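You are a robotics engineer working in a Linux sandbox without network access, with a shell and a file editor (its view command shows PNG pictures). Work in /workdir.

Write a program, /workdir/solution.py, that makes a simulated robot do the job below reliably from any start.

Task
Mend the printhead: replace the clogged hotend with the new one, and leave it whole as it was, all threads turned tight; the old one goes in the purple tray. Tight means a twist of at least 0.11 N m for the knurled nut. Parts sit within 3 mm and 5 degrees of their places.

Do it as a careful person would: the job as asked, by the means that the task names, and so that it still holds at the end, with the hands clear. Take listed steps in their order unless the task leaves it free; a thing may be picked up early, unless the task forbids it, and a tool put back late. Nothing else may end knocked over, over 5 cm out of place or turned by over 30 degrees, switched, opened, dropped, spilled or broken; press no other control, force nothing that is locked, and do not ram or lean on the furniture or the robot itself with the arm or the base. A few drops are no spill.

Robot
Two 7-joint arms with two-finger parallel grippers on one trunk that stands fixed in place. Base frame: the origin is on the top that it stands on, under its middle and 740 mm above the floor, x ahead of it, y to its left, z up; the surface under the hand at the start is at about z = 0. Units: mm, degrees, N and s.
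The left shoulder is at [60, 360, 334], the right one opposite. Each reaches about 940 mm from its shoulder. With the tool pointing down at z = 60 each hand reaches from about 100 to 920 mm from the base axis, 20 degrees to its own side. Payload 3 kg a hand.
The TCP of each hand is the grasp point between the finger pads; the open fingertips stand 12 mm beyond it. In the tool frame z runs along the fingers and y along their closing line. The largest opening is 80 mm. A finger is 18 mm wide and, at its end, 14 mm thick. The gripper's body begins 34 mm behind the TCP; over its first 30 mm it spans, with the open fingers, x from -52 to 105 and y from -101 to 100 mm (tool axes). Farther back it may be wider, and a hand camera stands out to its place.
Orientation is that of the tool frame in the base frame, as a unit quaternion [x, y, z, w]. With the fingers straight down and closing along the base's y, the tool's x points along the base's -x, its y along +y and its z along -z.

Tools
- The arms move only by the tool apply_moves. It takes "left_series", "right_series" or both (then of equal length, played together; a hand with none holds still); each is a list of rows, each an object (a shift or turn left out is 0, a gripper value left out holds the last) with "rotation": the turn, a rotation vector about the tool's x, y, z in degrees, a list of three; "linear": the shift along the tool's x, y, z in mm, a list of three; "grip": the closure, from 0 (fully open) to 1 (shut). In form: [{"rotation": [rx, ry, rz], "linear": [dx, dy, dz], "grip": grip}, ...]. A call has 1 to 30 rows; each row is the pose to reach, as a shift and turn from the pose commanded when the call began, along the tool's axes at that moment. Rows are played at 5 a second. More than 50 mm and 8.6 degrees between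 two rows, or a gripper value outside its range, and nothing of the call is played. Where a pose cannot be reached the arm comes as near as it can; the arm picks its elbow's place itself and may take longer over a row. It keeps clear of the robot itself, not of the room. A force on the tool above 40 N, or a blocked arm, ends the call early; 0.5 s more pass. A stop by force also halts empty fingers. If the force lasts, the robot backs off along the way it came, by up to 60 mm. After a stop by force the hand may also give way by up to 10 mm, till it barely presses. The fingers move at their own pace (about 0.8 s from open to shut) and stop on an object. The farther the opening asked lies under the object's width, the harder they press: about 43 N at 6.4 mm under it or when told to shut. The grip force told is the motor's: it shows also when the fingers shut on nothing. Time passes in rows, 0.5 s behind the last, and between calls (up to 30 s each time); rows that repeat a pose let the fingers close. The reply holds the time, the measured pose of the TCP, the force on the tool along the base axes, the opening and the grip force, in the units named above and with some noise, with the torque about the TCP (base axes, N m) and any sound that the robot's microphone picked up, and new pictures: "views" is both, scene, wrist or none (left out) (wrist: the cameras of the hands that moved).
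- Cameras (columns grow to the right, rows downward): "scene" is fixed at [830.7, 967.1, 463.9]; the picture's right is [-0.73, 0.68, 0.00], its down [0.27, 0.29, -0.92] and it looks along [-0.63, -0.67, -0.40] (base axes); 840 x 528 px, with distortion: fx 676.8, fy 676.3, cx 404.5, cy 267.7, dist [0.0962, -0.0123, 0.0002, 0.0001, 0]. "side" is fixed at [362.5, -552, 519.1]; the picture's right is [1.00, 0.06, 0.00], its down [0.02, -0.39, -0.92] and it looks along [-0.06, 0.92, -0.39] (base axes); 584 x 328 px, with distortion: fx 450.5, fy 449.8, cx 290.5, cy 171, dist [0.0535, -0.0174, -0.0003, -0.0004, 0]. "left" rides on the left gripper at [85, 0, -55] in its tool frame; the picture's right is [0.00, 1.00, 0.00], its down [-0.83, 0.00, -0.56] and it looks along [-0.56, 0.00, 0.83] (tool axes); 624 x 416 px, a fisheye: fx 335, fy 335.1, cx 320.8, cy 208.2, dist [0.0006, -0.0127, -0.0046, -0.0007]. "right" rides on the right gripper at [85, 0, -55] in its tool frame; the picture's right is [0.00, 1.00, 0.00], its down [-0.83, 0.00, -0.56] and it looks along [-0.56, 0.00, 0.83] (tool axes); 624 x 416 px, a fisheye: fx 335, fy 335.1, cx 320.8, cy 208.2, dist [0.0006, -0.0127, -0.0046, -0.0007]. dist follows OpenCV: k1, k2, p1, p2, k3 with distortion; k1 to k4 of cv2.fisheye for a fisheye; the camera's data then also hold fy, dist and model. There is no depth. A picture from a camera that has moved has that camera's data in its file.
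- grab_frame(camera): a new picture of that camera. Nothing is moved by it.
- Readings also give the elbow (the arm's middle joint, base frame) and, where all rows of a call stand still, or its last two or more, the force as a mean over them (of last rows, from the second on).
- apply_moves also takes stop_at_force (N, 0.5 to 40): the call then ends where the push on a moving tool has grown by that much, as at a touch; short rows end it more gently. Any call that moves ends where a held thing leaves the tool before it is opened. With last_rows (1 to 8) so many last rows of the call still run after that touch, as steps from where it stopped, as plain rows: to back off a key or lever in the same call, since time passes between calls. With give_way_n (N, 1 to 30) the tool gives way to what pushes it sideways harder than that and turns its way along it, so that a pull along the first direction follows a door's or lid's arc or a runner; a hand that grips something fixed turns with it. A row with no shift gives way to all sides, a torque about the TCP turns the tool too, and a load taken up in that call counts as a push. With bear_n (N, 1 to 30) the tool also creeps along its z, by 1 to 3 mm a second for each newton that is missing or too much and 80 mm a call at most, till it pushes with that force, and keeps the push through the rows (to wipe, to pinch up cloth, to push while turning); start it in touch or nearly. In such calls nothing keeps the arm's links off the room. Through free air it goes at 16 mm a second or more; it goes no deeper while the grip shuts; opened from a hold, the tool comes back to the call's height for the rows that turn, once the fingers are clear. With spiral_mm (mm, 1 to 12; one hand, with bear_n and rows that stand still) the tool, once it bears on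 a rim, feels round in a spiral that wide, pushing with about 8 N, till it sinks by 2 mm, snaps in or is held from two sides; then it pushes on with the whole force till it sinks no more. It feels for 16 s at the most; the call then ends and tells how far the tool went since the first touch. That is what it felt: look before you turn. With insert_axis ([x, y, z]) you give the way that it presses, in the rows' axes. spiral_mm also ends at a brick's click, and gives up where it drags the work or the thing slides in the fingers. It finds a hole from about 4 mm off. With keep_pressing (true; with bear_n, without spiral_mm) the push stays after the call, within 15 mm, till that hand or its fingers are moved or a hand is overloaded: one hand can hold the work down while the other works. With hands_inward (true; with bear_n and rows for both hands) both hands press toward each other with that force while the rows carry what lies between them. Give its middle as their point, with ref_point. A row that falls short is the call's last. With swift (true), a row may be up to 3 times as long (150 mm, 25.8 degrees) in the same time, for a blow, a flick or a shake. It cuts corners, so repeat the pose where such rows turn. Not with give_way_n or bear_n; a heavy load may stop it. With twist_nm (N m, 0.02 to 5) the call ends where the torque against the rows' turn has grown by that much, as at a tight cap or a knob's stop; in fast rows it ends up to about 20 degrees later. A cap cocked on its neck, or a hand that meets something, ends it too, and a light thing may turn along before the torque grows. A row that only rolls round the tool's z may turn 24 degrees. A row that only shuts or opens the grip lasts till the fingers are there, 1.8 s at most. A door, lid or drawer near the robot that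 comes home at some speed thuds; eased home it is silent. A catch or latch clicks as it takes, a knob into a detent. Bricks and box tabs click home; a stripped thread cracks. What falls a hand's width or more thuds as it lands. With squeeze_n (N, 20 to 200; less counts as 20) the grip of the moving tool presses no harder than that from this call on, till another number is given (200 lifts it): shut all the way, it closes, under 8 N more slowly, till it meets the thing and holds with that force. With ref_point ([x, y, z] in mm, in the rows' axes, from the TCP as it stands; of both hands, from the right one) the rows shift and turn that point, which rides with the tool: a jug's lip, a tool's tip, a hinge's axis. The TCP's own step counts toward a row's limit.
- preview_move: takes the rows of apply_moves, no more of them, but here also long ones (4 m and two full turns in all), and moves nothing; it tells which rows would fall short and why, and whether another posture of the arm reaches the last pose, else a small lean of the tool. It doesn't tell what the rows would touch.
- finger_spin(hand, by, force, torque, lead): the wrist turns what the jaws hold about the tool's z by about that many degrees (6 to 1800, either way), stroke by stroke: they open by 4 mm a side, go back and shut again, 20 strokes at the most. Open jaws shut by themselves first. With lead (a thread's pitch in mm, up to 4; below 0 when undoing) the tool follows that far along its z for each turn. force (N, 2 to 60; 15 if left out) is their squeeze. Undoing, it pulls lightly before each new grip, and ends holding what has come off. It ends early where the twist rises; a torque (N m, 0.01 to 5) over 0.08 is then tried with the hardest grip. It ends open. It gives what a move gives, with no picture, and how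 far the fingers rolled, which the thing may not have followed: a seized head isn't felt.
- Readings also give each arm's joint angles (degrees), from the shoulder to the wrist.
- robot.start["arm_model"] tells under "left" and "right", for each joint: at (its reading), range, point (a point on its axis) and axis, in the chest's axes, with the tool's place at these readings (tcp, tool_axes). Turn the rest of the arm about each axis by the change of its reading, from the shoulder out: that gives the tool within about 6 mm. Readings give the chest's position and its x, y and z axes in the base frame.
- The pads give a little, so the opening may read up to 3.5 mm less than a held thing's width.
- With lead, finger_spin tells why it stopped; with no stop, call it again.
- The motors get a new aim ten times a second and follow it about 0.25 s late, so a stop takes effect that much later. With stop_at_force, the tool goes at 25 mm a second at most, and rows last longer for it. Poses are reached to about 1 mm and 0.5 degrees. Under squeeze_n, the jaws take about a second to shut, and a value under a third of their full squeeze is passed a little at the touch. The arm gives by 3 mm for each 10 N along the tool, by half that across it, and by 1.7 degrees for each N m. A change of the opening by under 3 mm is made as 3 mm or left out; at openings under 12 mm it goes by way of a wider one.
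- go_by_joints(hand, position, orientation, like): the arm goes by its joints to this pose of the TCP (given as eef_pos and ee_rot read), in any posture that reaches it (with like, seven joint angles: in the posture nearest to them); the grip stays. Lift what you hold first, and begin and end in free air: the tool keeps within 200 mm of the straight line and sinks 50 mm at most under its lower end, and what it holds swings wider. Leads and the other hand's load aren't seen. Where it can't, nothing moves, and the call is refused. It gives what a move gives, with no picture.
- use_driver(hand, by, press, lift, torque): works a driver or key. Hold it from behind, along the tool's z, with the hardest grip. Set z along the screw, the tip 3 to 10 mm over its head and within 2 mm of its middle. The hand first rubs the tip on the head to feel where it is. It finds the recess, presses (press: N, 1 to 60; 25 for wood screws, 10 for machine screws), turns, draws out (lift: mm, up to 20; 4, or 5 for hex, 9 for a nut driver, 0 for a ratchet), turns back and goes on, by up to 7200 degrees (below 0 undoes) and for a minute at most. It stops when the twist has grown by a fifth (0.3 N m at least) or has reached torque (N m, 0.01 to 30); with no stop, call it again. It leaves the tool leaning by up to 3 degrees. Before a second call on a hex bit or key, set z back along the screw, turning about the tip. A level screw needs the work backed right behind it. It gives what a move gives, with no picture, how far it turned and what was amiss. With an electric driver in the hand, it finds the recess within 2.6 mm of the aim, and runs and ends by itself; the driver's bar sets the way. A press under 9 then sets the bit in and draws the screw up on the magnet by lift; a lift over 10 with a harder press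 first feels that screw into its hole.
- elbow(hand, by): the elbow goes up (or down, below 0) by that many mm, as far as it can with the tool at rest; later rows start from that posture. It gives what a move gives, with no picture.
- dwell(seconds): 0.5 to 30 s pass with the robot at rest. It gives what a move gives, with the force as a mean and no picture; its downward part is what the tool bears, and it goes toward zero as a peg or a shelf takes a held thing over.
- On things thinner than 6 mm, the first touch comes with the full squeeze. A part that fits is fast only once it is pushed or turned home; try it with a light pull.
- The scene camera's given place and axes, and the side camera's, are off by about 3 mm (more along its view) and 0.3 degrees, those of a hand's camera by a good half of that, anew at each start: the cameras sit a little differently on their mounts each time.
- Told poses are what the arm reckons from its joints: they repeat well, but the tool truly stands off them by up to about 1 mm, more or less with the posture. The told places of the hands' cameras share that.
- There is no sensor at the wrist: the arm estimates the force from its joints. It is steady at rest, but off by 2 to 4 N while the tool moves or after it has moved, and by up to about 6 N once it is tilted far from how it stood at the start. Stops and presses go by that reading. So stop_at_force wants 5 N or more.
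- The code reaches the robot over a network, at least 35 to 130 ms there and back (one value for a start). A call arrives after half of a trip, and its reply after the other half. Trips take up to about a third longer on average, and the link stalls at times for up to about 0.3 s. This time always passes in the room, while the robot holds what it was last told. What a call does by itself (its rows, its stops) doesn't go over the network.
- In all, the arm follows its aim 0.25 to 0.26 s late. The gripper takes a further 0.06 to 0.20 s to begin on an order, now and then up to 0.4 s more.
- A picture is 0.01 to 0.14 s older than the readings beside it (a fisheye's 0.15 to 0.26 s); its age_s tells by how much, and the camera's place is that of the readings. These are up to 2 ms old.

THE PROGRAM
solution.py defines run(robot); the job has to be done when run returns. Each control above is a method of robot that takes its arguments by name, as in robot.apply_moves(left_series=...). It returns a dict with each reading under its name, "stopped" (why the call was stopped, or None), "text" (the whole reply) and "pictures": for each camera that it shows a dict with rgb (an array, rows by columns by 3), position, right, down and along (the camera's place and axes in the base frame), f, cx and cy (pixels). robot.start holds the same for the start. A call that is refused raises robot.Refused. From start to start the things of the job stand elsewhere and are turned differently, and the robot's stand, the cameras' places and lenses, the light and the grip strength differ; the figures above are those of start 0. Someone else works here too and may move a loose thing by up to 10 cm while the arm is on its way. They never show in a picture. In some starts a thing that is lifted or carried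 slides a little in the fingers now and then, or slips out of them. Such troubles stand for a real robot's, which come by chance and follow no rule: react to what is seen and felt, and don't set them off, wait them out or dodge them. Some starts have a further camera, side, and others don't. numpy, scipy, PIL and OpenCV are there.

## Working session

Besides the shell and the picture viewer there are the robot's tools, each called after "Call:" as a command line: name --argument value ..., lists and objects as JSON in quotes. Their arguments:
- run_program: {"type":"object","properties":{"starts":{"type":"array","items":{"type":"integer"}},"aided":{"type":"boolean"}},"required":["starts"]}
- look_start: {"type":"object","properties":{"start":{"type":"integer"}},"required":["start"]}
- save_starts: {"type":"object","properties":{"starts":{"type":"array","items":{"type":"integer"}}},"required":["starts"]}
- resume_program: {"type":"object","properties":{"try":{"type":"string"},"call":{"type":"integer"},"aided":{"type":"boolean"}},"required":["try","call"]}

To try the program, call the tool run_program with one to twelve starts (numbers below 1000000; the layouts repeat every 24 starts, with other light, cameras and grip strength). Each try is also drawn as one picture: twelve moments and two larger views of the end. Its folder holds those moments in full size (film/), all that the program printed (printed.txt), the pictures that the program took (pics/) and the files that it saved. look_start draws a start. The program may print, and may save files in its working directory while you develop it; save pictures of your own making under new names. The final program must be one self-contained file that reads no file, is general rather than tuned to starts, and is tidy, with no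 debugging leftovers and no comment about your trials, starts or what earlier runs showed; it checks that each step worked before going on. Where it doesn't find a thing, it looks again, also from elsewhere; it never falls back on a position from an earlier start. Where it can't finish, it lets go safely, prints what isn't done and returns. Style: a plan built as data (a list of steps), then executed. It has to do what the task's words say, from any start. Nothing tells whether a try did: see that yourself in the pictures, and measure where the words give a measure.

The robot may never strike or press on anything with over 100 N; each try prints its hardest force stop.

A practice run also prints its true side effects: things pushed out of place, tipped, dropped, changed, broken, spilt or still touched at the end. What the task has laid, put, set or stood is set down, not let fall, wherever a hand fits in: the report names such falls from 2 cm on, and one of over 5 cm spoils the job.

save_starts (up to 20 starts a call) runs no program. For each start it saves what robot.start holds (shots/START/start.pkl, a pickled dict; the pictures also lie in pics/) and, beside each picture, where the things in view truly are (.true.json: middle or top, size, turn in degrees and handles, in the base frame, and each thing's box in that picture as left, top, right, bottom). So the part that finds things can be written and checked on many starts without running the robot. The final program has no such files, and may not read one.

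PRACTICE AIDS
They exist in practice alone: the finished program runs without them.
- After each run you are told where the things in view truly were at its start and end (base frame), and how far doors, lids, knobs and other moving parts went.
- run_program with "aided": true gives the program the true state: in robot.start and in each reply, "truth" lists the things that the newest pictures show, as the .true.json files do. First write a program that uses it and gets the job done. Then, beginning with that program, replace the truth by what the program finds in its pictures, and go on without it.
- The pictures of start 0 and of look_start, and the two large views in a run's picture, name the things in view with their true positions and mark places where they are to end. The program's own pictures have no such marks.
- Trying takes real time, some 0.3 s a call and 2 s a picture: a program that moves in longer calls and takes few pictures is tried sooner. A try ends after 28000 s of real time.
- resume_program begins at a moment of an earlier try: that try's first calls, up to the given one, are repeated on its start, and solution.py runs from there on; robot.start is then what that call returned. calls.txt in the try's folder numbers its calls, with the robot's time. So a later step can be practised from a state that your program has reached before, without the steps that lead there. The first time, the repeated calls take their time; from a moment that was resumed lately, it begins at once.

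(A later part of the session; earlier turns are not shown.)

```bash
cd /workdir; cat src/g_*.py src/h_*.py src/i_*.py
```

```text
# ----------------------------------------------------------------------------------------- arm

class Arm:
    """One arm: where its tool is (`place`), where it was last told to be (`aim`) and what it holds."""

    def __init__(self, robot, hand):
        self.robot, self.hand = robot, hand
        self.mount, self.doubt = CAMERA, 3.
        self.rest = outlook(hand, 110, 380, 480)
        self.load, self.awkward = None, []
        self.read(robot.start)
        self.aim, self.hover = self.place, self.place[2, 3]

    def read(self, reply):
        self.place = pose(*reply[f'{self.hand}_eef_pos'])
        self.place[:3, :3] = Rotation.from_quat(reply[f'{self.hand}_ee_rot']).as_matrix()
        self.joints = np.array(reply[f'{self.hand}_joint angles'], float)
        self.opening, self.squeeze = reply[f'{self.hand}_grip_width'], reply[f'{self.hand}_grip_force']
        if self.load and self.squeeze < 4:
            thing, self.load, self.aim = self.load, None, self.place
            thing.put(level(thing.place, 0))
            thing.lost = True
            raise Trouble(f'the {thing.name} slipped out of the fingers')

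    def rows(self, way):
        """The rows for a list of (pose, opening or None)."""
        steps = [motion(self.aim, tool).tolist() for tool, _ in way]
        return [{'linear': step[:3], 'rotation': step[3:], **({} if opening is None else {'grip': 1 - opening / 80})}
                for step, (_, opening) in zip(steps, way)]

    def reachable(self, tools):
        """How many of these poses, one after the other, are in reach."""
        rows = self.rows([(tool, None) for tool in tools])
        text = self.robot.preview_move(**{f'{self.hand}_series': rows})['text']
        short = re.search(r'fall short\D*(\d+)', text)
        return int(short[1]) - 1 if short else len(tools)

    def play(self, way, force=None):
        """Go through a list of (pose, opening or None); with `force`, tells whether a touch ended it."""
        options = {'stop_at_force': force} if force else {}
        for first in range(0, len(way), 30):
            part = way[first:first + 30]
            reply = self.robot.apply_moves(**{f'{self.hand}_series': self.rows(part)}, **options)
            tools, self.aim = [self.aim] + [tool for tool, _ in part], part[-1][0]
            self.read(reply)
            if reply['stopped'] and force and "row's line" in reply['text']:
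                passed = [tool for start, end in zip(tools, tools[1:]) for tool in line(start, end, .2)]
                self.aim = min(passed, key=lambda tool: norm(tool[:3, 3] - self.place[:3, 3]))
                return True
            self.check_arrival(reply)
        return False

    def check_arrival(self, reply):
        miss = motion(self.aim, self.place)
        if reply['stopped'] or norm(miss[:3]) > 6 or norm(miss[3:]) > 4:
            self.aim = self.place
            self.awkward.append(self.joints)
            raise Trouble(reply['stopped'] or f'the {self.hand} arm fell short')

    def move(self, goal, step=40., opening=None):
        self.play([(tool, opening) for tool in line(self.aim, goal, step)])

    def feel(self, goal, force, slowly=14.):
        """Go straight to a pose, the last stretch slowly; tells whether something was touched."""
        way = motion(self.aim, goal)
        share = 1 - slowly / (norm(way[:3]) + 1e-6)
        near = self.aim @ pose(*way * max(share, 0))
        tools = (line(self.aim, near, 5) if share > 0 else []) + line(near, goal, 2)
        return self.play([(tool, None) for tool in tools], force)

    def grip(self, opening):
        self.play([(self.aim, opening)])

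    def rise(self):
        """Go straight up to the height that the tool came down from."""
        if self.hover > self.aim[2, 3] + 1:
            self.move(raised(self.aim, self.hover - self.aim[2, 3]))

    def swing(self, joints):
        tool = skeleton(self.hand, joints[None])[0][0]
        orientation = Rotation.from_matrix(tool[:3, :3]).as_quat().tolist()
        reply = self.robot.go_by_joints(hand=self.hand, position=tool[:3, 3].tolist(), orientation=orientation,
                                        like=joints.tolist())
        self.aim, self.hover = tool, tool[2, 3]
        self.read(reply)
        self.check_arrival(reply)

    def tighten(self, torque):
        """Let the wrist turn what is between the fingers; tells whether the twist rose to `torque`."""
        reply = self.robot.finger_spin(hand=self.hand, by=240, force=20, torque=torque, lead=PITCH)
        self.read(reply)
        self.aim = self.place
        return 'rose to the torque' in reply['text']

    def look(self, opening=None):
        """Come to rest, with the fingers at this opening, and take a picture."""
        self.grip(opening)
        picture = self.robot.grab_frame(camera=self.hand)['pictures'][self.hand]
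        return View(picture, self.place[:3, 3], self.opening, self.mount)


# ------------------------------------------------------------------------------------- planner

Reach = namedtuple('Reach', 'cost joints', defaults=(np.inf, None))

MARGIN = 25  # the free space that is wanted round the arm
OVER_STUDS = 132  # the lowest TCP height at which a held part clears the head


def cheapest(options, price, patience=60):
    """The (cost, option) with the lowest cost; an option is a tuple that begins with a cost of its own."""
    best = np.inf, None
    for option in sorted(options, key=lambda option: option[0]):
        if option[0] >= best[0] or patience == 0:
            break
        cost = option[0] + price(*option[1:])
        patience -= bool(np.isfinite(cost))
        best = min(best, (cost, option), key=lambda pair: pair[0])
    return best


class Planner:
    """Chooses postures and ways that keep an arm off the room, the things and the robot itself."""

    def __init__(self, things, arms):
        self.things, self.room = things, Room()
        self.idle = {arm.hand: skeleton(other.hand, other.rest[None])[1][0] for arm, other in zip(arms, arms[::-1])}

    def gaps(self, arm, balls, touching=(), grounded=0):
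        """The least free space round sets of balls; the last `grounded` of each may touch the table."""
        points, radii = balls[..., :3], balls[..., 3]
        floor = np.minimum(points[..., 2], self.room.distance(points) + self.room.CELL)
        floor[..., floor.shape[-1] - grounded:] = np.inf
        distances = [floor, self.room.stand.distance(points) - 10]
        distances += [thing.distance(points) for thing in self.things
                      if not (thing.holder or thing.lost or thing in touching)]
        return np.minimum(np.min(distances, 0) - radii, ball_gaps(balls, self.idle[arm.hand])).min(-1)

    def arm_gaps(self, arm, joints, hand):
        """For rows of joint angles: the balls of the `hand`, and the free space round the rest of the arm."""
        tools, balls = skeleton(arm.hand, joints)
        hands = np.tile(hand, (len(joints), 1, 1))
        hands[..., :3] = hand[:, :3] @ tools[:, :3, :3].swapaxes(1, 2) + tools[:, None, :3, 3]
        own = ball_gaps(np.concatenate([hands, balls[:, -2:]], 1), balls[:, :3]).min(-1) - 10
        return hands, np.minimum(own, self.gaps(arm, balls[:, 3:]))

    def priced(self, arm, tool, opening, touching=()):
        """The postures that reach a pose without touching anything, and how awkward each is."""
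        hand = hand_balls(opening)
        gap = self.gaps(arm, np.c_[carry(tool, hand[:, :3]), hand[:, 3]], touching, 4)
        joints = postures(arm.hand, tool, 5.) if gap > 0 else np.zeros((0, 7))
        joints = joints[np.abs(joints[:, 2]) < 110]
        if not len(joints):
            return joints, np.zeros(0)
        gaps = np.minimum(self.arm_gaps(arm, joints, hand)[1], gap)
        failures = sum(np.abs(joints - tried).max(1) < 20 for tried in arm.awkward)
        costs = strain(joints) + 4 * np.maximum(1 - gaps / MARGIN, 0) ** 2 + 4 * failures
        return joints[gaps > 0], costs[gaps > 0]

    def reach(self, arm, tool, opening, touching=(), lowest=70):
        """The best posture over a pose, at least `lowest` high, from which the tool can go straight down to it."""
        best = Reach()
        joints, costs = self.priced(arm, tool, opening, touching)
        for height, fine in ((45, 0), (75, 2), (105, 1.2), (OVER_STUDS, .6), (155, 0)):
            if len(joints) and height >= tool[2, 3] - 5:
                above, prices = self.priced(arm, raised(tool, height - tool[2, 3]), opening, touching)
                jumps = np.abs(above[:, None] - joints).max(2)
                smooth = jumps.min(1) < 30
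                joints, costs = above[smooth], np.maximum(prices, costs[jumps.argmin(1)])[smooth]
                totals = costs + fine + np.abs(joints - arm.joints).max(1, initial=0) / 400
                if height >= lowest and totals.min(initial=np.inf) < best.cost:
                    best = Reach(totals.min(), joints[totals.argmin()])
        return best

    def sweep(self, arm, joints, touching=()):
        """The free space round the whole arm and its load, for rows of joint angles."""
        hand = hand_balls(arm.opening)
        if arm.load:
            solid = arm.load.bulk.solids[0]
            rim = carry(solid.frame, np.c_[solid.rim[4::9], np.full(8, solid.bottom)])
            hand = np.r_[hand, np.c_[carry(arm.load.offset, rim), np.zeros(8)]]
        hands, gaps = self.arm_gaps(arm, joints, hand)
        return np.minimum(gaps, self.gaps(arm, hands, touching))

    def routes(self, arm, goal):
        """Lists of postures that lead to `goal`, the short and roomy ones first."""
        start, lift = arm.joints, np.eye(7)[1]
        high = outlook(arm.hand, 0, 450, 450) * [0, 1, 1, 1, 1, 1, 0] + (start + goal) / 2 * [1, 0, 0, 0, 0, 0, 1]
        ways = [[start, start - first * lift, *middle, goal - last * lift, goal]
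                for first in (0, 10, 22, 45) for last in (0, 10, 22, 45) for middle in ([], [high])]
        ways = [[b for a, b in zip([None] + way, way) if a is None or np.abs(a - b).max() > 0] for way in ways]
        ways.sort(key=lambda way: sum(np.abs(a - b).max() + 40 for a, b in zip(way, way[1:])))
        narrow = []
        for way in (way for way in ways if (np.array(way)[1:-1, 1] > LOWEST[1]).all()):
            joints = np.vstack([start] + [between(a, b) for a, b in zip(way, way[1:])])
            gaps = self.sweep(arm, joints)
            run = np.r_[0, np.cumsum(np.abs(np.diff(joints, axis=0)).max(1))]
            wanted = np.min([np.full(len(run), MARGIN), gaps[0] + run, gaps[-1] + run[::-1]], 0)
            if (wanted - gaps).max() < 3:
                yield legs(arm.hand, way)
            elif gaps.min() > min(8, gaps[0] - 2, gaps[-1] - 2):
                narrow.append(((wanted - gaps).max(), way))
        yield from (legs(arm.hand, way) for _, way in sorted(narrow, key=lambda pair: pair[0]))

    def spots(self, thing, near, arms):
        """Bare places on the table for a thing, as (cost, pose): near a point, and handy for these arms."""
        points = ground(near[:2] - 600, near[:2] + 600, 24).reshape(-1, 3)
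        space = self.room.bare_radius(points)
        for other in self.things:
            if other is not thing and not (other.holder or other.lost):
                space = np.minimum(space, other.distance(points + 5 * UP) - 10)
        costs = norm(points[:, :2] - near[:2], axis=1) / 120 + np.maximum(thing.radius + 45 - space, 0) / 20
        for arm in arms:
            away = norm((points - MIRROR[arm.hand] * SHOULDER)[:, :2], axis=1)
            costs += np.maximum(np.abs(away - 540) - 200, 0) / 30
            space[np.abs(away - 500) > 290] = 0
        return [(cost, pose(*point)) for cost, point, free in zip(costs, points, space) if free > thing.radius + 20]

    def viewpoints(self, arm, target):
        """Postures that look down on the surroundings of a point, from different sides; the best first."""
        found = []
        for yaw in range(0, 360, 60):
            options = [(abs(lean) / 20, pose(*target[:2], rz=yaw) @ pose(ry=180 + lean) @ pose(42, 0, -230))
                       for lean in (0, -15, 15, -30, 30)]
            cost, option = cheapest(options, lambda tool: self.priced(arm, tool, 80)[1].min(initial=np.inf))
            if option:
                joints, costs = self.priced(arm, option[1], 80)
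                found.append((cost, joints[costs.argmin()]))
        return sorted(found, key=lambda pair: pair[0])


def between(start, end):
    """Postures two degrees apart on the straight way, without the first."""
    return np.linspace(start, end, int(np.abs(end - start).max() / 2) + 2)[1:]


def legs(hand, way):
    """The postures to go to, with more of them where the tool would swing wide or sink."""
    if len(way) > 2:
        return legs(hand, way[:2]) + legs(hand, way[1:])
    path = skeleton(hand, np.linspace(way[0], way[-1], 15))[0][:, :3, 3]
    wide = norm(path - np.linspace(path[0], path[-1], 15), axis=1).max() > 120
    if wide or path[:, 2].min() < path[[0, -1], 2].min() - 30:
        return legs(hand, [way[0], (way[0] + way[1]) / 2, way[1]])
    return way[-1:]


# ------------------------------------------------------------------------------ finding things

RECOGNISED = .36  # the least agreement between a shape's edges and a picture
COLOURED = .4  # the least agreement between a shape's colours and the pictures


class Eyes:
    """Keeps what is known about the things' places in line with the pictures."""

    def __init__(self, things):
        self.things, self.head = list(things.values()), things['carriage']
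        self.table, self.false_leads = 0., []

    def whole(self, thing):
        """A thing's shape, with all that sits on it."""
        shape = thing.shape
        for part in self.things:
            if part.holder is thing:
                shape = shape.joined(part.shape, part.offset)
        return shape

    def match(self, view, thing, guess, spans, slack, shape=None):
        """Lay a thing on a picture, within `spans` of a guess: (how well it agrees, its pose)."""
        hand = view.blinds
        view.blinds = hand + [(other.shape, other.place) for other in self.things
                              if other not in (thing, thing.holder) and not other.lost
                              and not (shape and other.holder is thing) and norm((other.place - guess)[:2, 3]) < 200]
        turnable = np.array([1, 1, 1, 1, 1, thing.period > 0])
        place, score = snap([view], shape or thing.shape, guess, turnable * spans)
        place, share = fit([view], shape or thing.shape, place, turnable * slack)
        view.blinds = hand
        return min(score, share), place

    def sightings(self, views, thing, middle, span):
        """Places within `span` of a point where the table shows a thing's colours, the likeliest first."""
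        step = np.clip(max(thing.radius / 12, span / 200), 2, 6)
        found = search(views, self.whole(thing), middle[:2] - span, middle[:2] + span, step, thing.period)
        taken = [other for other in self.things if other is not thing and not (other.holder or other.lost)]
        return [level(place, self.table) for score, place in found if score > COLOURED
                and all(other.distance(place[:3, 3] + 5 * UP) > 3 for other in taken)
                and all(lead is not thing or norm((there - place)[:2, 3]) > 15 for lead, there in self.false_leads)]

    def spot(self, views, thing, middle, span):
        """Find a thing roughly, from afar; tells whether it was seen."""
        places = self.sightings(views, thing, middle, span)
        if places:
            thing.put(places[0])
        return bool(places)

    def locate(self, view, thing, doubt):
        """Find a thing exactly, on the table right below; `doubt` is how far the camera may be off in height."""
        def trial(guess):
            return self.match(view, thing, guess, (5, 5, 0, 0, 0, 8), (2, 2, doubt, 0, 0, 2), self.whole(thing))

        known = level(thing.place, self.table)
        trials = [trial(known)]
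        if trials[0][0] < .7:
            turns = (0, 90) if thing.period == 180 else (0,)
            trials += [trial(place @ pose(rz=turn))
                       for place in self.sightings([view], thing, known[:3, 3], 150) for turn in turns]
        quality, place = max(trials, key=lambda pair: pair[0])
        if quality < RECOGNISED:
            thing.lost = True
            self.false_leads.append((thing, known))
            raise Trouble(f'the {thing.name} is not where it was')
        turn = wrap(yaw_of(place) - yaw_of(known), thing.period) if thing.period else 0
        thing.put(pose(*place[:3, 3], rz=yaw_of(known) + turn))

    def follow_head(self, view):
        """Take note of the small shifts that the head makes when it is worked on."""
        before = self.head.place
        quality, place = self.match(view, self.head, before, (3, 3, 0, 0, 0, 2), (1.5, 1.5, 0, 0, 0, 1.5))
        if quality > 1.4 * RECOGNISED:
            self.head.put(place)
        else:
            self.locate(view, self.head, 0)
        if np.abs(motion(before, self.head.place)).max() > 8:
            raise Trouble('the head has moved')

    def follow_load(self, view, thing):
        """Measure how a thing sits in the fingers."""
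        if thing.period:
            trials = [((0, 3, 3, 0, 0, 0), (.5, 2, 2, 2, 0, 1)), ((0, 8, 8, 16, 0, 0), (.5, 2, 2, 3, 0, 1))]
        else:
            trials = [((0, 2, 0, 0, 0, 0), (.5, 1, .2, 0, 0, 0)), ((0, 4, 4, 20, 0, 0), (.5, 1, 1, 3, 0, 0))]
        near, wide = (self.match(view, thing, thing.place, spans, slack) for spans, slack in trials)
        quality, place = wide if wide[0] > near[0] + .1 else near
        if quality > RECOGNISED:
            thing.put(place, thing.holder)
        return quality > RECOGNISED

    def follow_part(self, view, thing):
        """Measure how a part sits on the head; tells whether it was seen there."""
        if 'hotend' in thing.name:
            spans, slack = (1.5, 4, 6, 0, 0, 0), (1, 2, 1.5, 2, 0, 2)
        else:
            spans, slack = (0, 0, 8, 0, 0, 0), np.array([.5, .5, 2, 1, 1, .5]) * [1, 1, 1, *[thing.period > 0] * 3]
        quality, place = self.match(view, thing, self.head.place @ raised(thing.seat, 3), spans, slack)
        if quality > RECOGNISED:
            thing.put(place, self.head)
        return quality > RECOGNISED

    def calibrate(self, arm, views, places):
        """From views of the head at several rolls, and where each put it: the camera's place, and the head's."""
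        known = np.vstack([np.c_[np.eye(3), -(view.tool @ view.mount)[:3, :3]] / .3 for view in views])
        seen = np.hstack([place[:3, 3] for place in places]) / .3
        prior = np.diag([0, 0, 1 / .7, 1 / 2.5, 1 / 2.5, 1 / 2.5])
        head, shift = np.linalg.lstsq(np.r_[known, prior], np.r_[seen, np.zeros(6)], rcond=None)[0].reshape(2, 3)
        for view in views:
            view.mount = view.mount @ pose(*shift)
        slack = 2, 2, .6, 0, 0, 2, 1.5, 1.5, 2, .2, .2, .2
        place, share = fit(views, self.whole(self.head), pose(*head, rz=yaw_of(places[0])), slack)
        if share < 1.4 * RECOGNISED:
            raise Trouble('the views of the head do not agree')
        self.head.put(place)
        arm.mount, arm.doubt, self.table = views[0].mount, .5, place[2, 3]
```

```bash
cd /workdir; cat src/j_*.py src/k_*.py
```

```text
# ------------------------------------------------------------------------------------- the job

# A way to take a thing: the tool's pose on it, after the thing has been turned by `skew` about its z.
Hold = namedtuple('Hold', 'cost arm grasp skew')

# Hand, bearing, distance and pitch of the views that cover the table.
SURVEY = (('left', 45, 470, 35), ('right', 25, 520, 25), ('right', -15, 620, 25), ('right', -55, 450, 40),
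          ('left', 0, 560, 25), ('left', -50, 450, 40))
PALM_ON_STUD = 71  # a TCP height on the head that the palm lets it reach everywhere
BEARABLE = 14  # the highest cost at which a thing is still handled without setting it down in between


class Mover:
    """Takes the hands to the things, and the things to their places on the table."""

    def __init__(self, robot):
        self.robot, self.things = robot, make_things()
        self.head, self.tray = self.things['carriage'], self.things['tray']
        self.arms = [Arm(robot, 'left'), Arm(robot, 'right')]
        self.planner, self.eyes = Planner(list(self.things.values()), self.arms), Eyes(self.things)

    def travel(self, arm, goal):
        """Take an arm to a posture; the other one makes room first."""
        for other in self.arms:
            if other is not arm and goal is not arm.rest and np.abs(other.joints - other.rest).max() > 40:
                self.travel(other, other.rest)
        arm.rise()
        for refusals in range(5):
            try:
                for joints in next(itertools.islice(self.planner.routes(arm, goal), refusals, None)):
                    arm.swing(joints)
                return
            except self.robot.Refused:
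                continue
            except StopIteration:
                break
        arm.awkward.append(goal)
        raise Trouble(f'the {arm.hand} arm finds no way')

    def touched(self, thing, tool):
        """What the hand may come close to when it takes or leaves a thing at this pose."""
        return [thing] + [other for other in (self.head, self.tray)
                          if other.distance(tool[:3, 3] * [1, 1, 0] + 14 * UP) < -7]

    def reach(self, arm, thing, tool):
        touching = self.touched(thing, tool)
        return self.planner.reach(arm, tool, thing.width + 12, touching, OVER_STUDS if self.head in touching else 70)

    def approach(self, arm, thing, tool):
        """Bring a hand over the pose at which it is to take or leave a thing."""
        above = raised(tool, arm.aim[2, 3] - tool[2, 3])
        reach = self.reach(arm, thing, tool)
        if reach.joints is None:
            raise Trouble(f'the {arm.hand} hand does not get at the {thing.name}')
        if np.abs(motion(arm.aim, above)).max() > 12 or np.abs(arm.joints - reach.joints).max() > 45:
            self.travel(arm, reach.joints)
        way = line(arm.aim, tool, 40)
        if arm.reachable(way) < len(way):
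            arm.awkward.append(reach.joints)
            raise Trouble(f'the {arm.hand} hand does not get down to the {thing.name}')

    def survey(self):
        """Pictures of the whole table, from high up."""
        views = []
        for arm in self.arms:
            arm.rise()
            if self.planner.room.field is None:
                arm.move(raised(arm.aim, 420 - arm.aim[2, 3]))
            else:
                self.travel(arm, arm.rest)
        for (hand, bearing, distance, pitch), after in zip(SURVEY, SURVEY[1:] + (('',),)):
            arm = self.arms[hand == 'right']
            arm.swing(outlook(hand, bearing, distance, 430, pitch))
            views.append(arm.look())
            if bearing < 0 and after[0] != hand:
                self.travel_high(arm)
        return views

    @staticmethod
    def travel_high(arm):
        for joints in legs(arm.hand, [arm.joints, arm.rest]):
            arm.swing(joints)

    def find(self, thing):
        """Look for a thing round the place where it was, from several sides, and then all over the table."""
        middle, views = thing.place[:3, 3], []
        options = [(cost + arm.doubt, arm, joints) for arm in self.arms if not arm.load
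                   for cost, joints in self.planner.viewpoints(arm, middle)]
        for _, arm, joints in sorted(options, key=lambda option: option[0])[:3]:
            self.travel(arm, joints)
            views.append(arm.look(80))
            if self.eyes.spot(views, thing, middle, 260):
                return
        if not self.eyes.spot(self.survey(), thing, np.array([400, 0]), 800):
            self.eyes.false_leads.clear()
            raise Trouble(f'the {thing.name} is nowhere to be seen')

    def holds(self, thing, arms, square=False):
        """The ways in which these arms may take a thing; `square` ones also serve on the head."""
        turns, leans, skews = (0, 180), (0,), (0,)
        if not thing.period:
            turns, skews = (0,), range(0, 360, 30)
        elif 'hotend' in thing.name and not square:
            leans, skews = (0, -15, 15, -30, 30, -50, 50), (0, -20, 20, -40, 40)
        return [Hold(turn / 200 + abs(lean) / 10 + abs(skew) / 10 * (thing.period > 0), arm, thing.grasp(turn, lean), skew)
                for arm in arms for turn in turns for lean in leans for skew in skews]

    def best_hold(self, thing, place, holds):
        return cheapest(holds, lambda arm, grasp, skew: self.reach(arm, thing, place @ pose(rz=skew) @ grasp).cost)

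    def visit(self, thing, holds, limit=np.inf):
        """Bring a hand close over a thing on the table and see where it lies; returns the hold, if any is in reach."""
        for _ in range(4):
            if thing.lost:
                self.find(thing)
            expected = thing.place
            cost, hold = self.best_hold(thing, expected, holds)
            if cost >= limit:
                return None
            tool = expected @ pose(rz=hold.skew) @ hold.grasp
            self.approach(hold.arm, thing, tool)
            hold.arm.move(raised(tool, 38), opening=thing.width + 16)
            self.eyes.locate(hold.arm.look(), thing, hold.arm.doubt)
            if np.abs(motion(expected, thing.place)).max() < 4:
                return hold
        raise Trouble(f'the {thing.name} does not keep still')

    def straddle(self, arm, thing, tool, lowest=0.):
        """Go down with the open fingers on both sides of a thing, at least to `lowest` if not to the pose."""
        arm.move(raised(tool, arm.aim[2, 3] - tool[2, 3]))
        if arm.feel(tool, 9) and arm.aim[2, 3] > max(tool[2, 3] + 3, lowest):
            raise Trouble(f'the fingers do not get round the {thing.name}')

    def close_on(self, arm, thing, place):
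        """Grip a thing, which thereby comes to lie at `place`."""
        arm.grip(thing.width - (4 if thing.period else 3))
        if arm.squeeze < 6 or abs(arm.opening - thing.width + 1) > 3:
            arm.grip(thing.width + 10)
            raise Trouble(f'the fingers have not got the {thing.name}')
        thing.put(place, arm)
        arm.load = thing

    def let_go(self, thing, holder=None):
        arm, thing.holder.load = thing.holder, None
        thing.put(thing.place if holder else level(thing.place, self.eyes.table), holder)
        arm.grip(thing.width + 9)

    def pick(self, thing, holds, limit=np.inf):
        """Take a thing from the table with one of these holds; tells whether any was in reach."""
        hold = self.visit(thing, holds, limit)
        if hold:
            place = thing.place @ pose(rz=hold.skew)
            self.straddle(hold.arm, thing, place @ hold.grasp)
            self.close_on(hold.arm, thing, place)
            hold.arm.rise()
        return bool(hold)

    def lower(self, thing, place):
        """Lower the held thing until it rests at a place."""
        arm, tool = thing.holder, place @ inv(thing.offset)
        arm.move(raised(tool, arm.aim[2, 3] - tool[2, 3]))
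        arm.move(raised(tool, min(32, arm.aim[2, 3] - tool[2, 3])))
        if arm.feel(raised(tool, -.5), 8) and arm.aim[2, 3] > tool[2, 3] + 12:
            raise Trouble(f'something is under the {thing.name}')

    def set_down(self, thing, holds=()):
        """Put the held thing on a bare spot of the table, where one of these `holds` can take it again."""
        arm, grasp = thing.holder, inv(thing.offset)

        def price(place):
            cost = self.reach(arm, thing, place @ grasp).cost
            return cost + self.best_hold(thing, place, holds)[0] - least if holds and cost < np.inf else cost

        least = min([hold.cost for hold in holds], default=0)
        takers = [hold.arm for hold in holds if hold.cost == least][:1]
        options = [(cost + abs(wrap(turn)) / 300, level(spot @ pose(rz=yaw_of(thing.place) + turn), self.eyes.table))
                   for cost, spot in self.planner.spots(thing, self.head.place[:3, 3], {arm, *takers})
                   for turn in range(0, 360, 45)]
        option = cheapest(options, price)[1]
        if option is None:
            raise Trouble(f'there is no room for the {thing.name} on the table')
        self.approach(arm, thing, option[1] @ grasp)
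        self.lower(thing, option[1])
        self.let_go(thing)
        arm.move(raised(arm.aim, 38))
        self.eyes.locate(arm.look(), thing, arm.doubt)

    def bring(self, thing, places, holds):
        """Carry a thing over one of these places, setting it down on the way if its hold has to change."""
        def best_place(arm, grasp):
            return cheapest([(0, place) for place in places], lambda place: self.reach(arm, thing, place @ grasp).cost)

        if thing.holder not in self.arms or best_place(thing.holder, inv(thing.offset))[0] > BEARABLE:
            costs = {(hold.arm, hold.grasp.tobytes()): hold for hold in holds}
            costs = {key: best_place(hold.arm, hold.grasp)[0] for key, hold in costs.items()}
            holds = [hold._replace(cost=hold.cost + costs[hold.arm, hold.grasp.tobytes()]) for hold in holds]
            if thing.holder in self.arms or not self.pick(thing, holds, BEARABLE):
                if thing.holder not in self.arms and not self.pick(thing, self.holds(thing, self.arms)):
                    raise Trouble(f'no hand gets at the {thing.name}')
                self.set_down(thing, holds)
                if not self.pick(thing, holds):
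                    raise Trouble(f'no hand can take the {thing.name} to its place')
        option = best_place(thing.holder, inv(thing.offset))[1]
        if option is None:
            self.set_down(thing)
            raise Trouble(f'the {thing.name} cannot be brought to its place')
        self.approach(thing.holder, thing, option[1] @ inv(thing.offset))
        return option[1]


class Job(Mover):
    """The steps of the repair. Each can be begun again, from whatever state a trouble has left."""

    def __init__(self, robot):
        super().__init__(robot)
        self.worker, self.attempt = None, 0

    # ---- getting ready

    def look_round(self, _):
        """Find the head, the tray and the new hotend, and what else stands on the table."""
        views = self.survey()
        loose = [self.head, self.tray, self.things['new hotend']]
        for part in self.things.values():
            if part not in loose:
                part.holder, part.offset = self.head, part.seat
        for thing in loose:
            if not self.eyes.spot(views, thing, np.array([400, 0]), 800):
                raise Trouble(f'the {thing.name} is nowhere to be seen')
        for part in self.things.values():
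            part.lost = False
        solids = [solid.placed(thing.place) for thing in loose for solid in thing.bulk.solids]
        for view in views:
            self.planner.room.add(view, solids)
        self.planner.room.settle()

    def measure_head(self, head):
        """Choose the hand for the work on the head, and measure the head and that hand's camera."""
        if head.lost:
            self.find(head)
        clamp, hotend = self.things['clamp'], self.things['old hotend']
        costs = [sum(self.best_hold(part, part.place, self.holds(part, [arm], True))[0] for part in (clamp, hotend))
                 for arm in self.arms]
        arm = self.worker = self.arms[int(np.argmin(costs))]
        views, places, turns = [], [], []
        for _ in range(4):
            tools = {turn: head.place @ pose(z=OVER_STUDS, rz=turn - 90) @ pose(ry=180) for turn in range(0, 360, 30)}
            options = [(abs(wrap(turn)) / 180 + sum(max(110 - abs(wrap(turn - other)), 0) / 8 for other in turns), turn)
                       for turn in tools if turn not in turns]
            option = cheapest(options, lambda turn: self.reach(arm, head, tools[turn]).cost)[1]
            if option:
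                self.travel(arm, self.reach(arm, head, tools[option[1]]).joints)
                views.append(arm.look(60))
                self.eyes.locate(views[-1], head, 3)
                places.append(head.place)
                turns.append(option[1])
        if len(views) < 2:
            raise Trouble('no hand gets at the head')
        self.eyes.calibrate(arm, views, places)

    # ---- work on the head

    def over(self, thing, skew=0.):
        """Bring the open hand over a part on the head and look; returns the tool's pose on the part."""
        if self.head.lost:
            self.find(self.head)
        hold = self.best_hold(thing, thing.place, self.holds(thing, [self.worker], True))[1]
        if hold is None:
            raise Trouble(f'the hand does not get at the {thing.name}')
        grasp = pose(rz=hold.skew + skew) @ hold.grasp
        self.approach(self.worker, thing, thing.place @ grasp)
        tool = thing.place @ grasp
        self.worker.move(raised(tool, self.eyes.table + OVER_STUDS - tool[2, 3]))
        self.eyes.follow_head(self.worker.look(thing.width + (8 if thing.width < 30 else 12)))
        return level(thing.place, thing.place[2, 3]) @ grasp

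    def pull_off(self, thing):
        """Take a part straight up from the head."""
        skew = (3.5, 5, 2)[self.attempt % 3] if 'hotend' in thing.name else 0
        arm, tool = self.worker, self.over(thing, skew)
        self.straddle(arm, thing, tool, self.eyes.table + PALM_ON_STUD)
        self.close_on(arm, thing, thing.place @ pose(rz=skew))
        if arm.feel(raised(arm.aim, min(self.eyes.table + STUD_TOP + 3 - thing.place[2, 3], 60)), 16, 0):
            self.let_go(thing, self.head)
            raise Trouble(f'the {thing.name} is stuck on the head')
        arm.rise()

    def aligned(self, thing, z, nudge=(0, 0)):
        """The upright pose of the tool that holds a part over its seat, with its underside at height `z`."""
        arm = thing.holder
        seat = self.head.place @ pose(*thing.seat[:2, 3] + nudge, z)
        tool = level(arm.aim, 0) @ pose(ry=180)
        if thing.period:
            tool = pose(rz=yaw_of(seat) - yaw_of(tool @ thing.offset)) @ tool
        return pose(*(seat - tool @ thing.offset)[:3, 3]) @ tool

    def thread_on(self, thing, depth):
        """Bring a part to the head and lower it over the studs, until its underside is at `depth`."""
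        if self.head.lost:
            self.find(self.head)
        seats = [self.head.place @ thing.seat @ pose(rz=turn) for turn in ((0,) if thing.period else range(0, 360, 30))]
        self.bring(thing, seats, self.holds(thing, [self.worker], True))
        arm, entry = self.worker, max(STUD_TOP - 12, depth)
        for nudge in ((0, 0), (0, 0), (0, 1), (0, -1), (1, 0), (-1, 0)):
            arm.move(self.aligned(thing, STUD_TOP + 10), 10)
            view = arm.look()
            seen = self.eyes.follow_load(view, thing)
            self.eyes.follow_head(view)
            tilt = np.degrees(np.arccos(min(thing.place[2, 2], 1)))
            if not seen or tilt > 3 or abs(thing.offset[2, 3] - thing.grip[1]) > 4:
                self.set_down(thing)
                raise Trouble(f'the {thing.name} sits askew in the fingers')
            arm.move(self.aligned(thing, STUD_TOP + 3, nudge), 4)
            arm.feel(self.aligned(thing, entry, nudge), 12)
            if thing.place[2, 3] - self.eyes.table < entry + 2.5:
                break
        else:
            raise Trouble(f'the {thing.name} does not go over the studs')
        if entry > depth:
            goal = self.aligned(thing, depth, nudge)
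            arm.feel(goal, 12)
            if arm.aim[2, 3] > max(goal[2, 3] + 2.5, self.eyes.table + PALM_ON_STUD):
                raise Trouble(f'the {thing.name} does not go down')

    def seated(self, thing):
        """Look whether a part sits in its place on the head."""
        arm = self.worker
        arm.move(raised(arm.aim, self.eyes.table + OVER_STUDS - 7 - arm.aim[2, 3]))
        for shift in (0, 20):
            arm.move(arm.aim @ pose(shift))
            view = arm.look(max(thing.width + 9, 40))
            self.eyes.follow_head(view)
            if self.eyes.follow_part(view, thing):
                miss = motion(thing.seat, thing.offset)
                return norm(miss[:3]) < 2.8 and norm(miss[3:5]) < 4
        return False

    # ---- nuts

    def roll_range(self):
        """How far the hand can roll from where it is, both ways; rolling up tightens."""
        arm, ends = self.worker, []
        for way in (-1, 1):
            rolls, sense = way * np.arange(12, 265, 12), way * MIRROR[arm.hand][1]
            joints = arm.joints + np.outer(sense * np.abs(rolls), np.eye(7)[6])
            free = (sense * (joints[:, 6] + 45) < 132) & (self.planner.sweep(arm, joints, [self.head]) > 8)
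            tools = [arm.aim @ pose(rz=roll) for roll in rolls[:np.cumprod(free).sum()]]
            ends.append(12 * way * arm.reachable(tools) if tools else 0)
        if ends[1] - ends[0] < 48:
            arm.awkward.append(arm.joints)
            raise Trouble('the hand has no room to turn')
        return ends

    def strokes(self, nut, way):
        """Turn a nut, stroke by stroke; after each, with the nut still gripped, yields its height over its seat."""
        arm, (start, end) = self.worker, self.roll_range()[::way]
        axis, roll = arm.aim, 0
        while True:
            back, forth = (np.linspace(a, b, int(np.ceil(abs(b - a) / 24)) + 1) for a, b in ((roll, start), (start, end)))
            height = (nut.offset - nut.seat)[2, 3]
            grip = nut.width - (5 if height < .3 else 3)
            arm.play([(axis @ pose(rz=angle), nut.width + 7) for angle in back]
                     + [(axis @ pose(z=(angle - start) * PITCH / 360, rz=angle), grip) for angle in forth])
            if arm.squeeze < 6:
                raise Trouble(f'the fingers have not got the {nut.name}')
            rise = (start - end) * PITCH / 360
            axis, roll, nut.offset = raised(axis, rise), end, raised(nut.offset, rise)
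            yield height + rise

    def comes_off(self, nut):
        """Pull lightly at the gripped nut; if it comes off, the hand keeps it."""
        arm, before = self.worker, self.worker.aim
        place = level(before, nut.place[2, 3]) @ pose(rz=90)
        if arm.feel(raised(before, 10), 7, 10):
            arm.move(before)
            return False
        nut.put(arm.place @ inv(before) @ place, arm)
        arm.load = nut
        return True

    # ---- the steps

    def undo(self, nut):
        if nut.holder is self.head:
            self.straddle(self.worker, nut, self.over(nut))
            for height in self.strokes(nut, -1):
                if height > THREAD and self.comes_off(nut):
                    break
                if height > THREAD + 2:
                    nut.offset = raised(nut.offset, -2)
                    raise Trouble(f'the {nut.name} does not come off')
        self.put_aside(nut)

    def take_off(self, thing):
        if thing.holder is self.head:
            self.pull_off(thing)
        self.put_aside(thing)

    def put_aside(self, thing):
        if thing.holder:
            self.set_down(thing)
        else:
            self.visit(thing, self.holds(thing, self.arms))

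    def discard(self, thing):
        if thing.holder is self.head:
            self.pull_off(thing)
        if self.tray.lost:
            self.find(self.tray)
        expected = self.tray.place
        places = [expected @ pose(z=4, rz=turn) for turn in range(0, 360, 30)]
        place = self.bring(thing, places, self.holds(thing, self.arms))
        arm = thing.holder
        self.eyes.locate(arm.look(), self.tray, arm.doubt)
        shift = (self.tray.place - expected)[:3, 3]
        if norm(shift) > 20:
            raise Trouble('the tray has moved')
        self.lower(thing, pose(*shift[:2]) @ place)
        self.let_go(thing, self.tray)
        arm.move(raised(arm.aim, 38))
        if self.eyes.match(arm.look(), thing, thing.place, (8, 8, 0, 0, 0, 12), (2, 2, 3, 0, 0, 2))[0] < .7 * RECOGNISED:
            thing.put(level(thing.place, 0))
            thing.lost = True
            raise Trouble(f'the {thing.name} is not in the tray')

    def put_on(self, thing):
        if thing.holder is self.head:
            self.pull_off(thing)
        self.thread_on(thing, thing.seat[2, 3])
        self.let_go(thing, self.head)
        thing.offset = thing.seat
        if not self.seated(thing):
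            raise Trouble(f'the {thing.name} does not sit in its place')

    def fasten(self, nut):
        arm = self.worker
        if nut.holder is not self.head:
            self.thread_on(nut, nut.seat[2, 3] + THREAD)
            self.let_go(nut, self.head)
            nut.offset = raised(nut.seat, THREAD)
            tool = level(arm.aim, 0) @ pose(ry=180)
            arm.move(pose(*(nut.place - tool)[:3, 3] + nut.grip[1] * UP) @ tool)
        else:
            self.straddle(arm, nut, self.over(nut))
        caught = False
        for height in self.strokes(nut, 1):
            if not caught and height < THREAD - 1:
                if self.comes_off(nut):
                    raise Trouble(f'the {nut.name} has not caught the thread')
                caught = True
            if height < -.9:
                break
        nut.offset = nut.seat
        arm.grip(nut.width + 7)
        tight = any(arm.tighten(TIGHT) for _ in range(3))
        if not (self.seated(nut) and tight):
            nut.offset = raised(nut.seat, max((nut.offset - nut.seat)[2, 3], 0))
            raise Trouble(f'the {nut.name} is not tight')

    def withdraw(self, _):
        for arm in self.arms:
            if np.abs(arm.joints - arm.rest).max() > 40:
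                self.travel(arm, arm.rest)

    # ---- troubles

    def back_off(self):
        """After a trouble: open an empty hand a little, and go up."""
        for arm in self.arms:
            if not arm.load and arm.squeeze > 4:
                arm.grip(min(arm.opening + 9, 80))
            arm.rise()

    def give_up(self):
        """Leave everything at rest, with the hands clear."""
        for action in [self.back_off] + [lambda arm=arm: arm.load and self.set_down(arm.load) for arm in self.arms]:
            try:
                action()
            except (Trouble, self.robot.Refused) as trouble:
                print(trouble)


TIGHT = .14  # N m, with a margin over the 0.11 that is asked for
ATTEMPTS = 6

PLAN = [
    (Job.look_round, 'carriage', 'find the things'),
    (Job.measure_head, 'carriage', 'measure the head'),
    (Job.undo, 'front nut', 'undo the front nut'),
    (Job.undo, 'rear nut', 'undo the rear nut'),
    (Job.take_off, 'grille', 'take off the grille'),
    (Job.take_off, 'fan', 'take off the fan'),
    (Job.take_off, 'shroud', 'take off the shroud'),
    (Job.take_off, 'duct', 'take off the cooling duct'),
    (Job.take_off, 'clamp', 'take off the neck clamp'),
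    (Job.discard, 'old hotend', 'put the clogged hotend in the purple tray'),
    (Job.put_on, 'new hotend', 'put in the new hotend'),
    (Job.put_on, 'clamp', 'put on the neck clamp'),
    (Job.put_on, 'duct', 'put on the cooling duct'),
    (Job.put_on, 'shroud', 'put on the shroud'),
    (Job.put_on, 'fan', 'put on the fan'),
    (Job.put_on, 'grille', 'put on the grille'),
    (Job.fasten, 'rear nut', 'turn the rear nut tight'),
    (Job.fasten, 'front nut', 'turn the front nut tight'),
    (Job.withdraw, 'carriage', 'take the hands away'),
]


def perform(job, step, name, words):
    """Do one step of the plan, beginning it again after a trouble; tells whether it is done."""
    for job.attempt in range(ATTEMPTS):
        try:
            if job.attempt:
                job.back_off()
            step(job, job.things[name])
            return True
        except (Trouble, job.robot.Refused) as trouble:
            print(f'Trying to {words}: {trouble}')
    return False


def run(robot):
    job = Job(robot)
    for number, step in enumerate(PLAN):
        if not perform(job, *step):
            job.give_up()
            print('Not done:', '; '.join(words for _, _, words in PLAN[number:]))
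            return
    print('The printhead is mended.')
```

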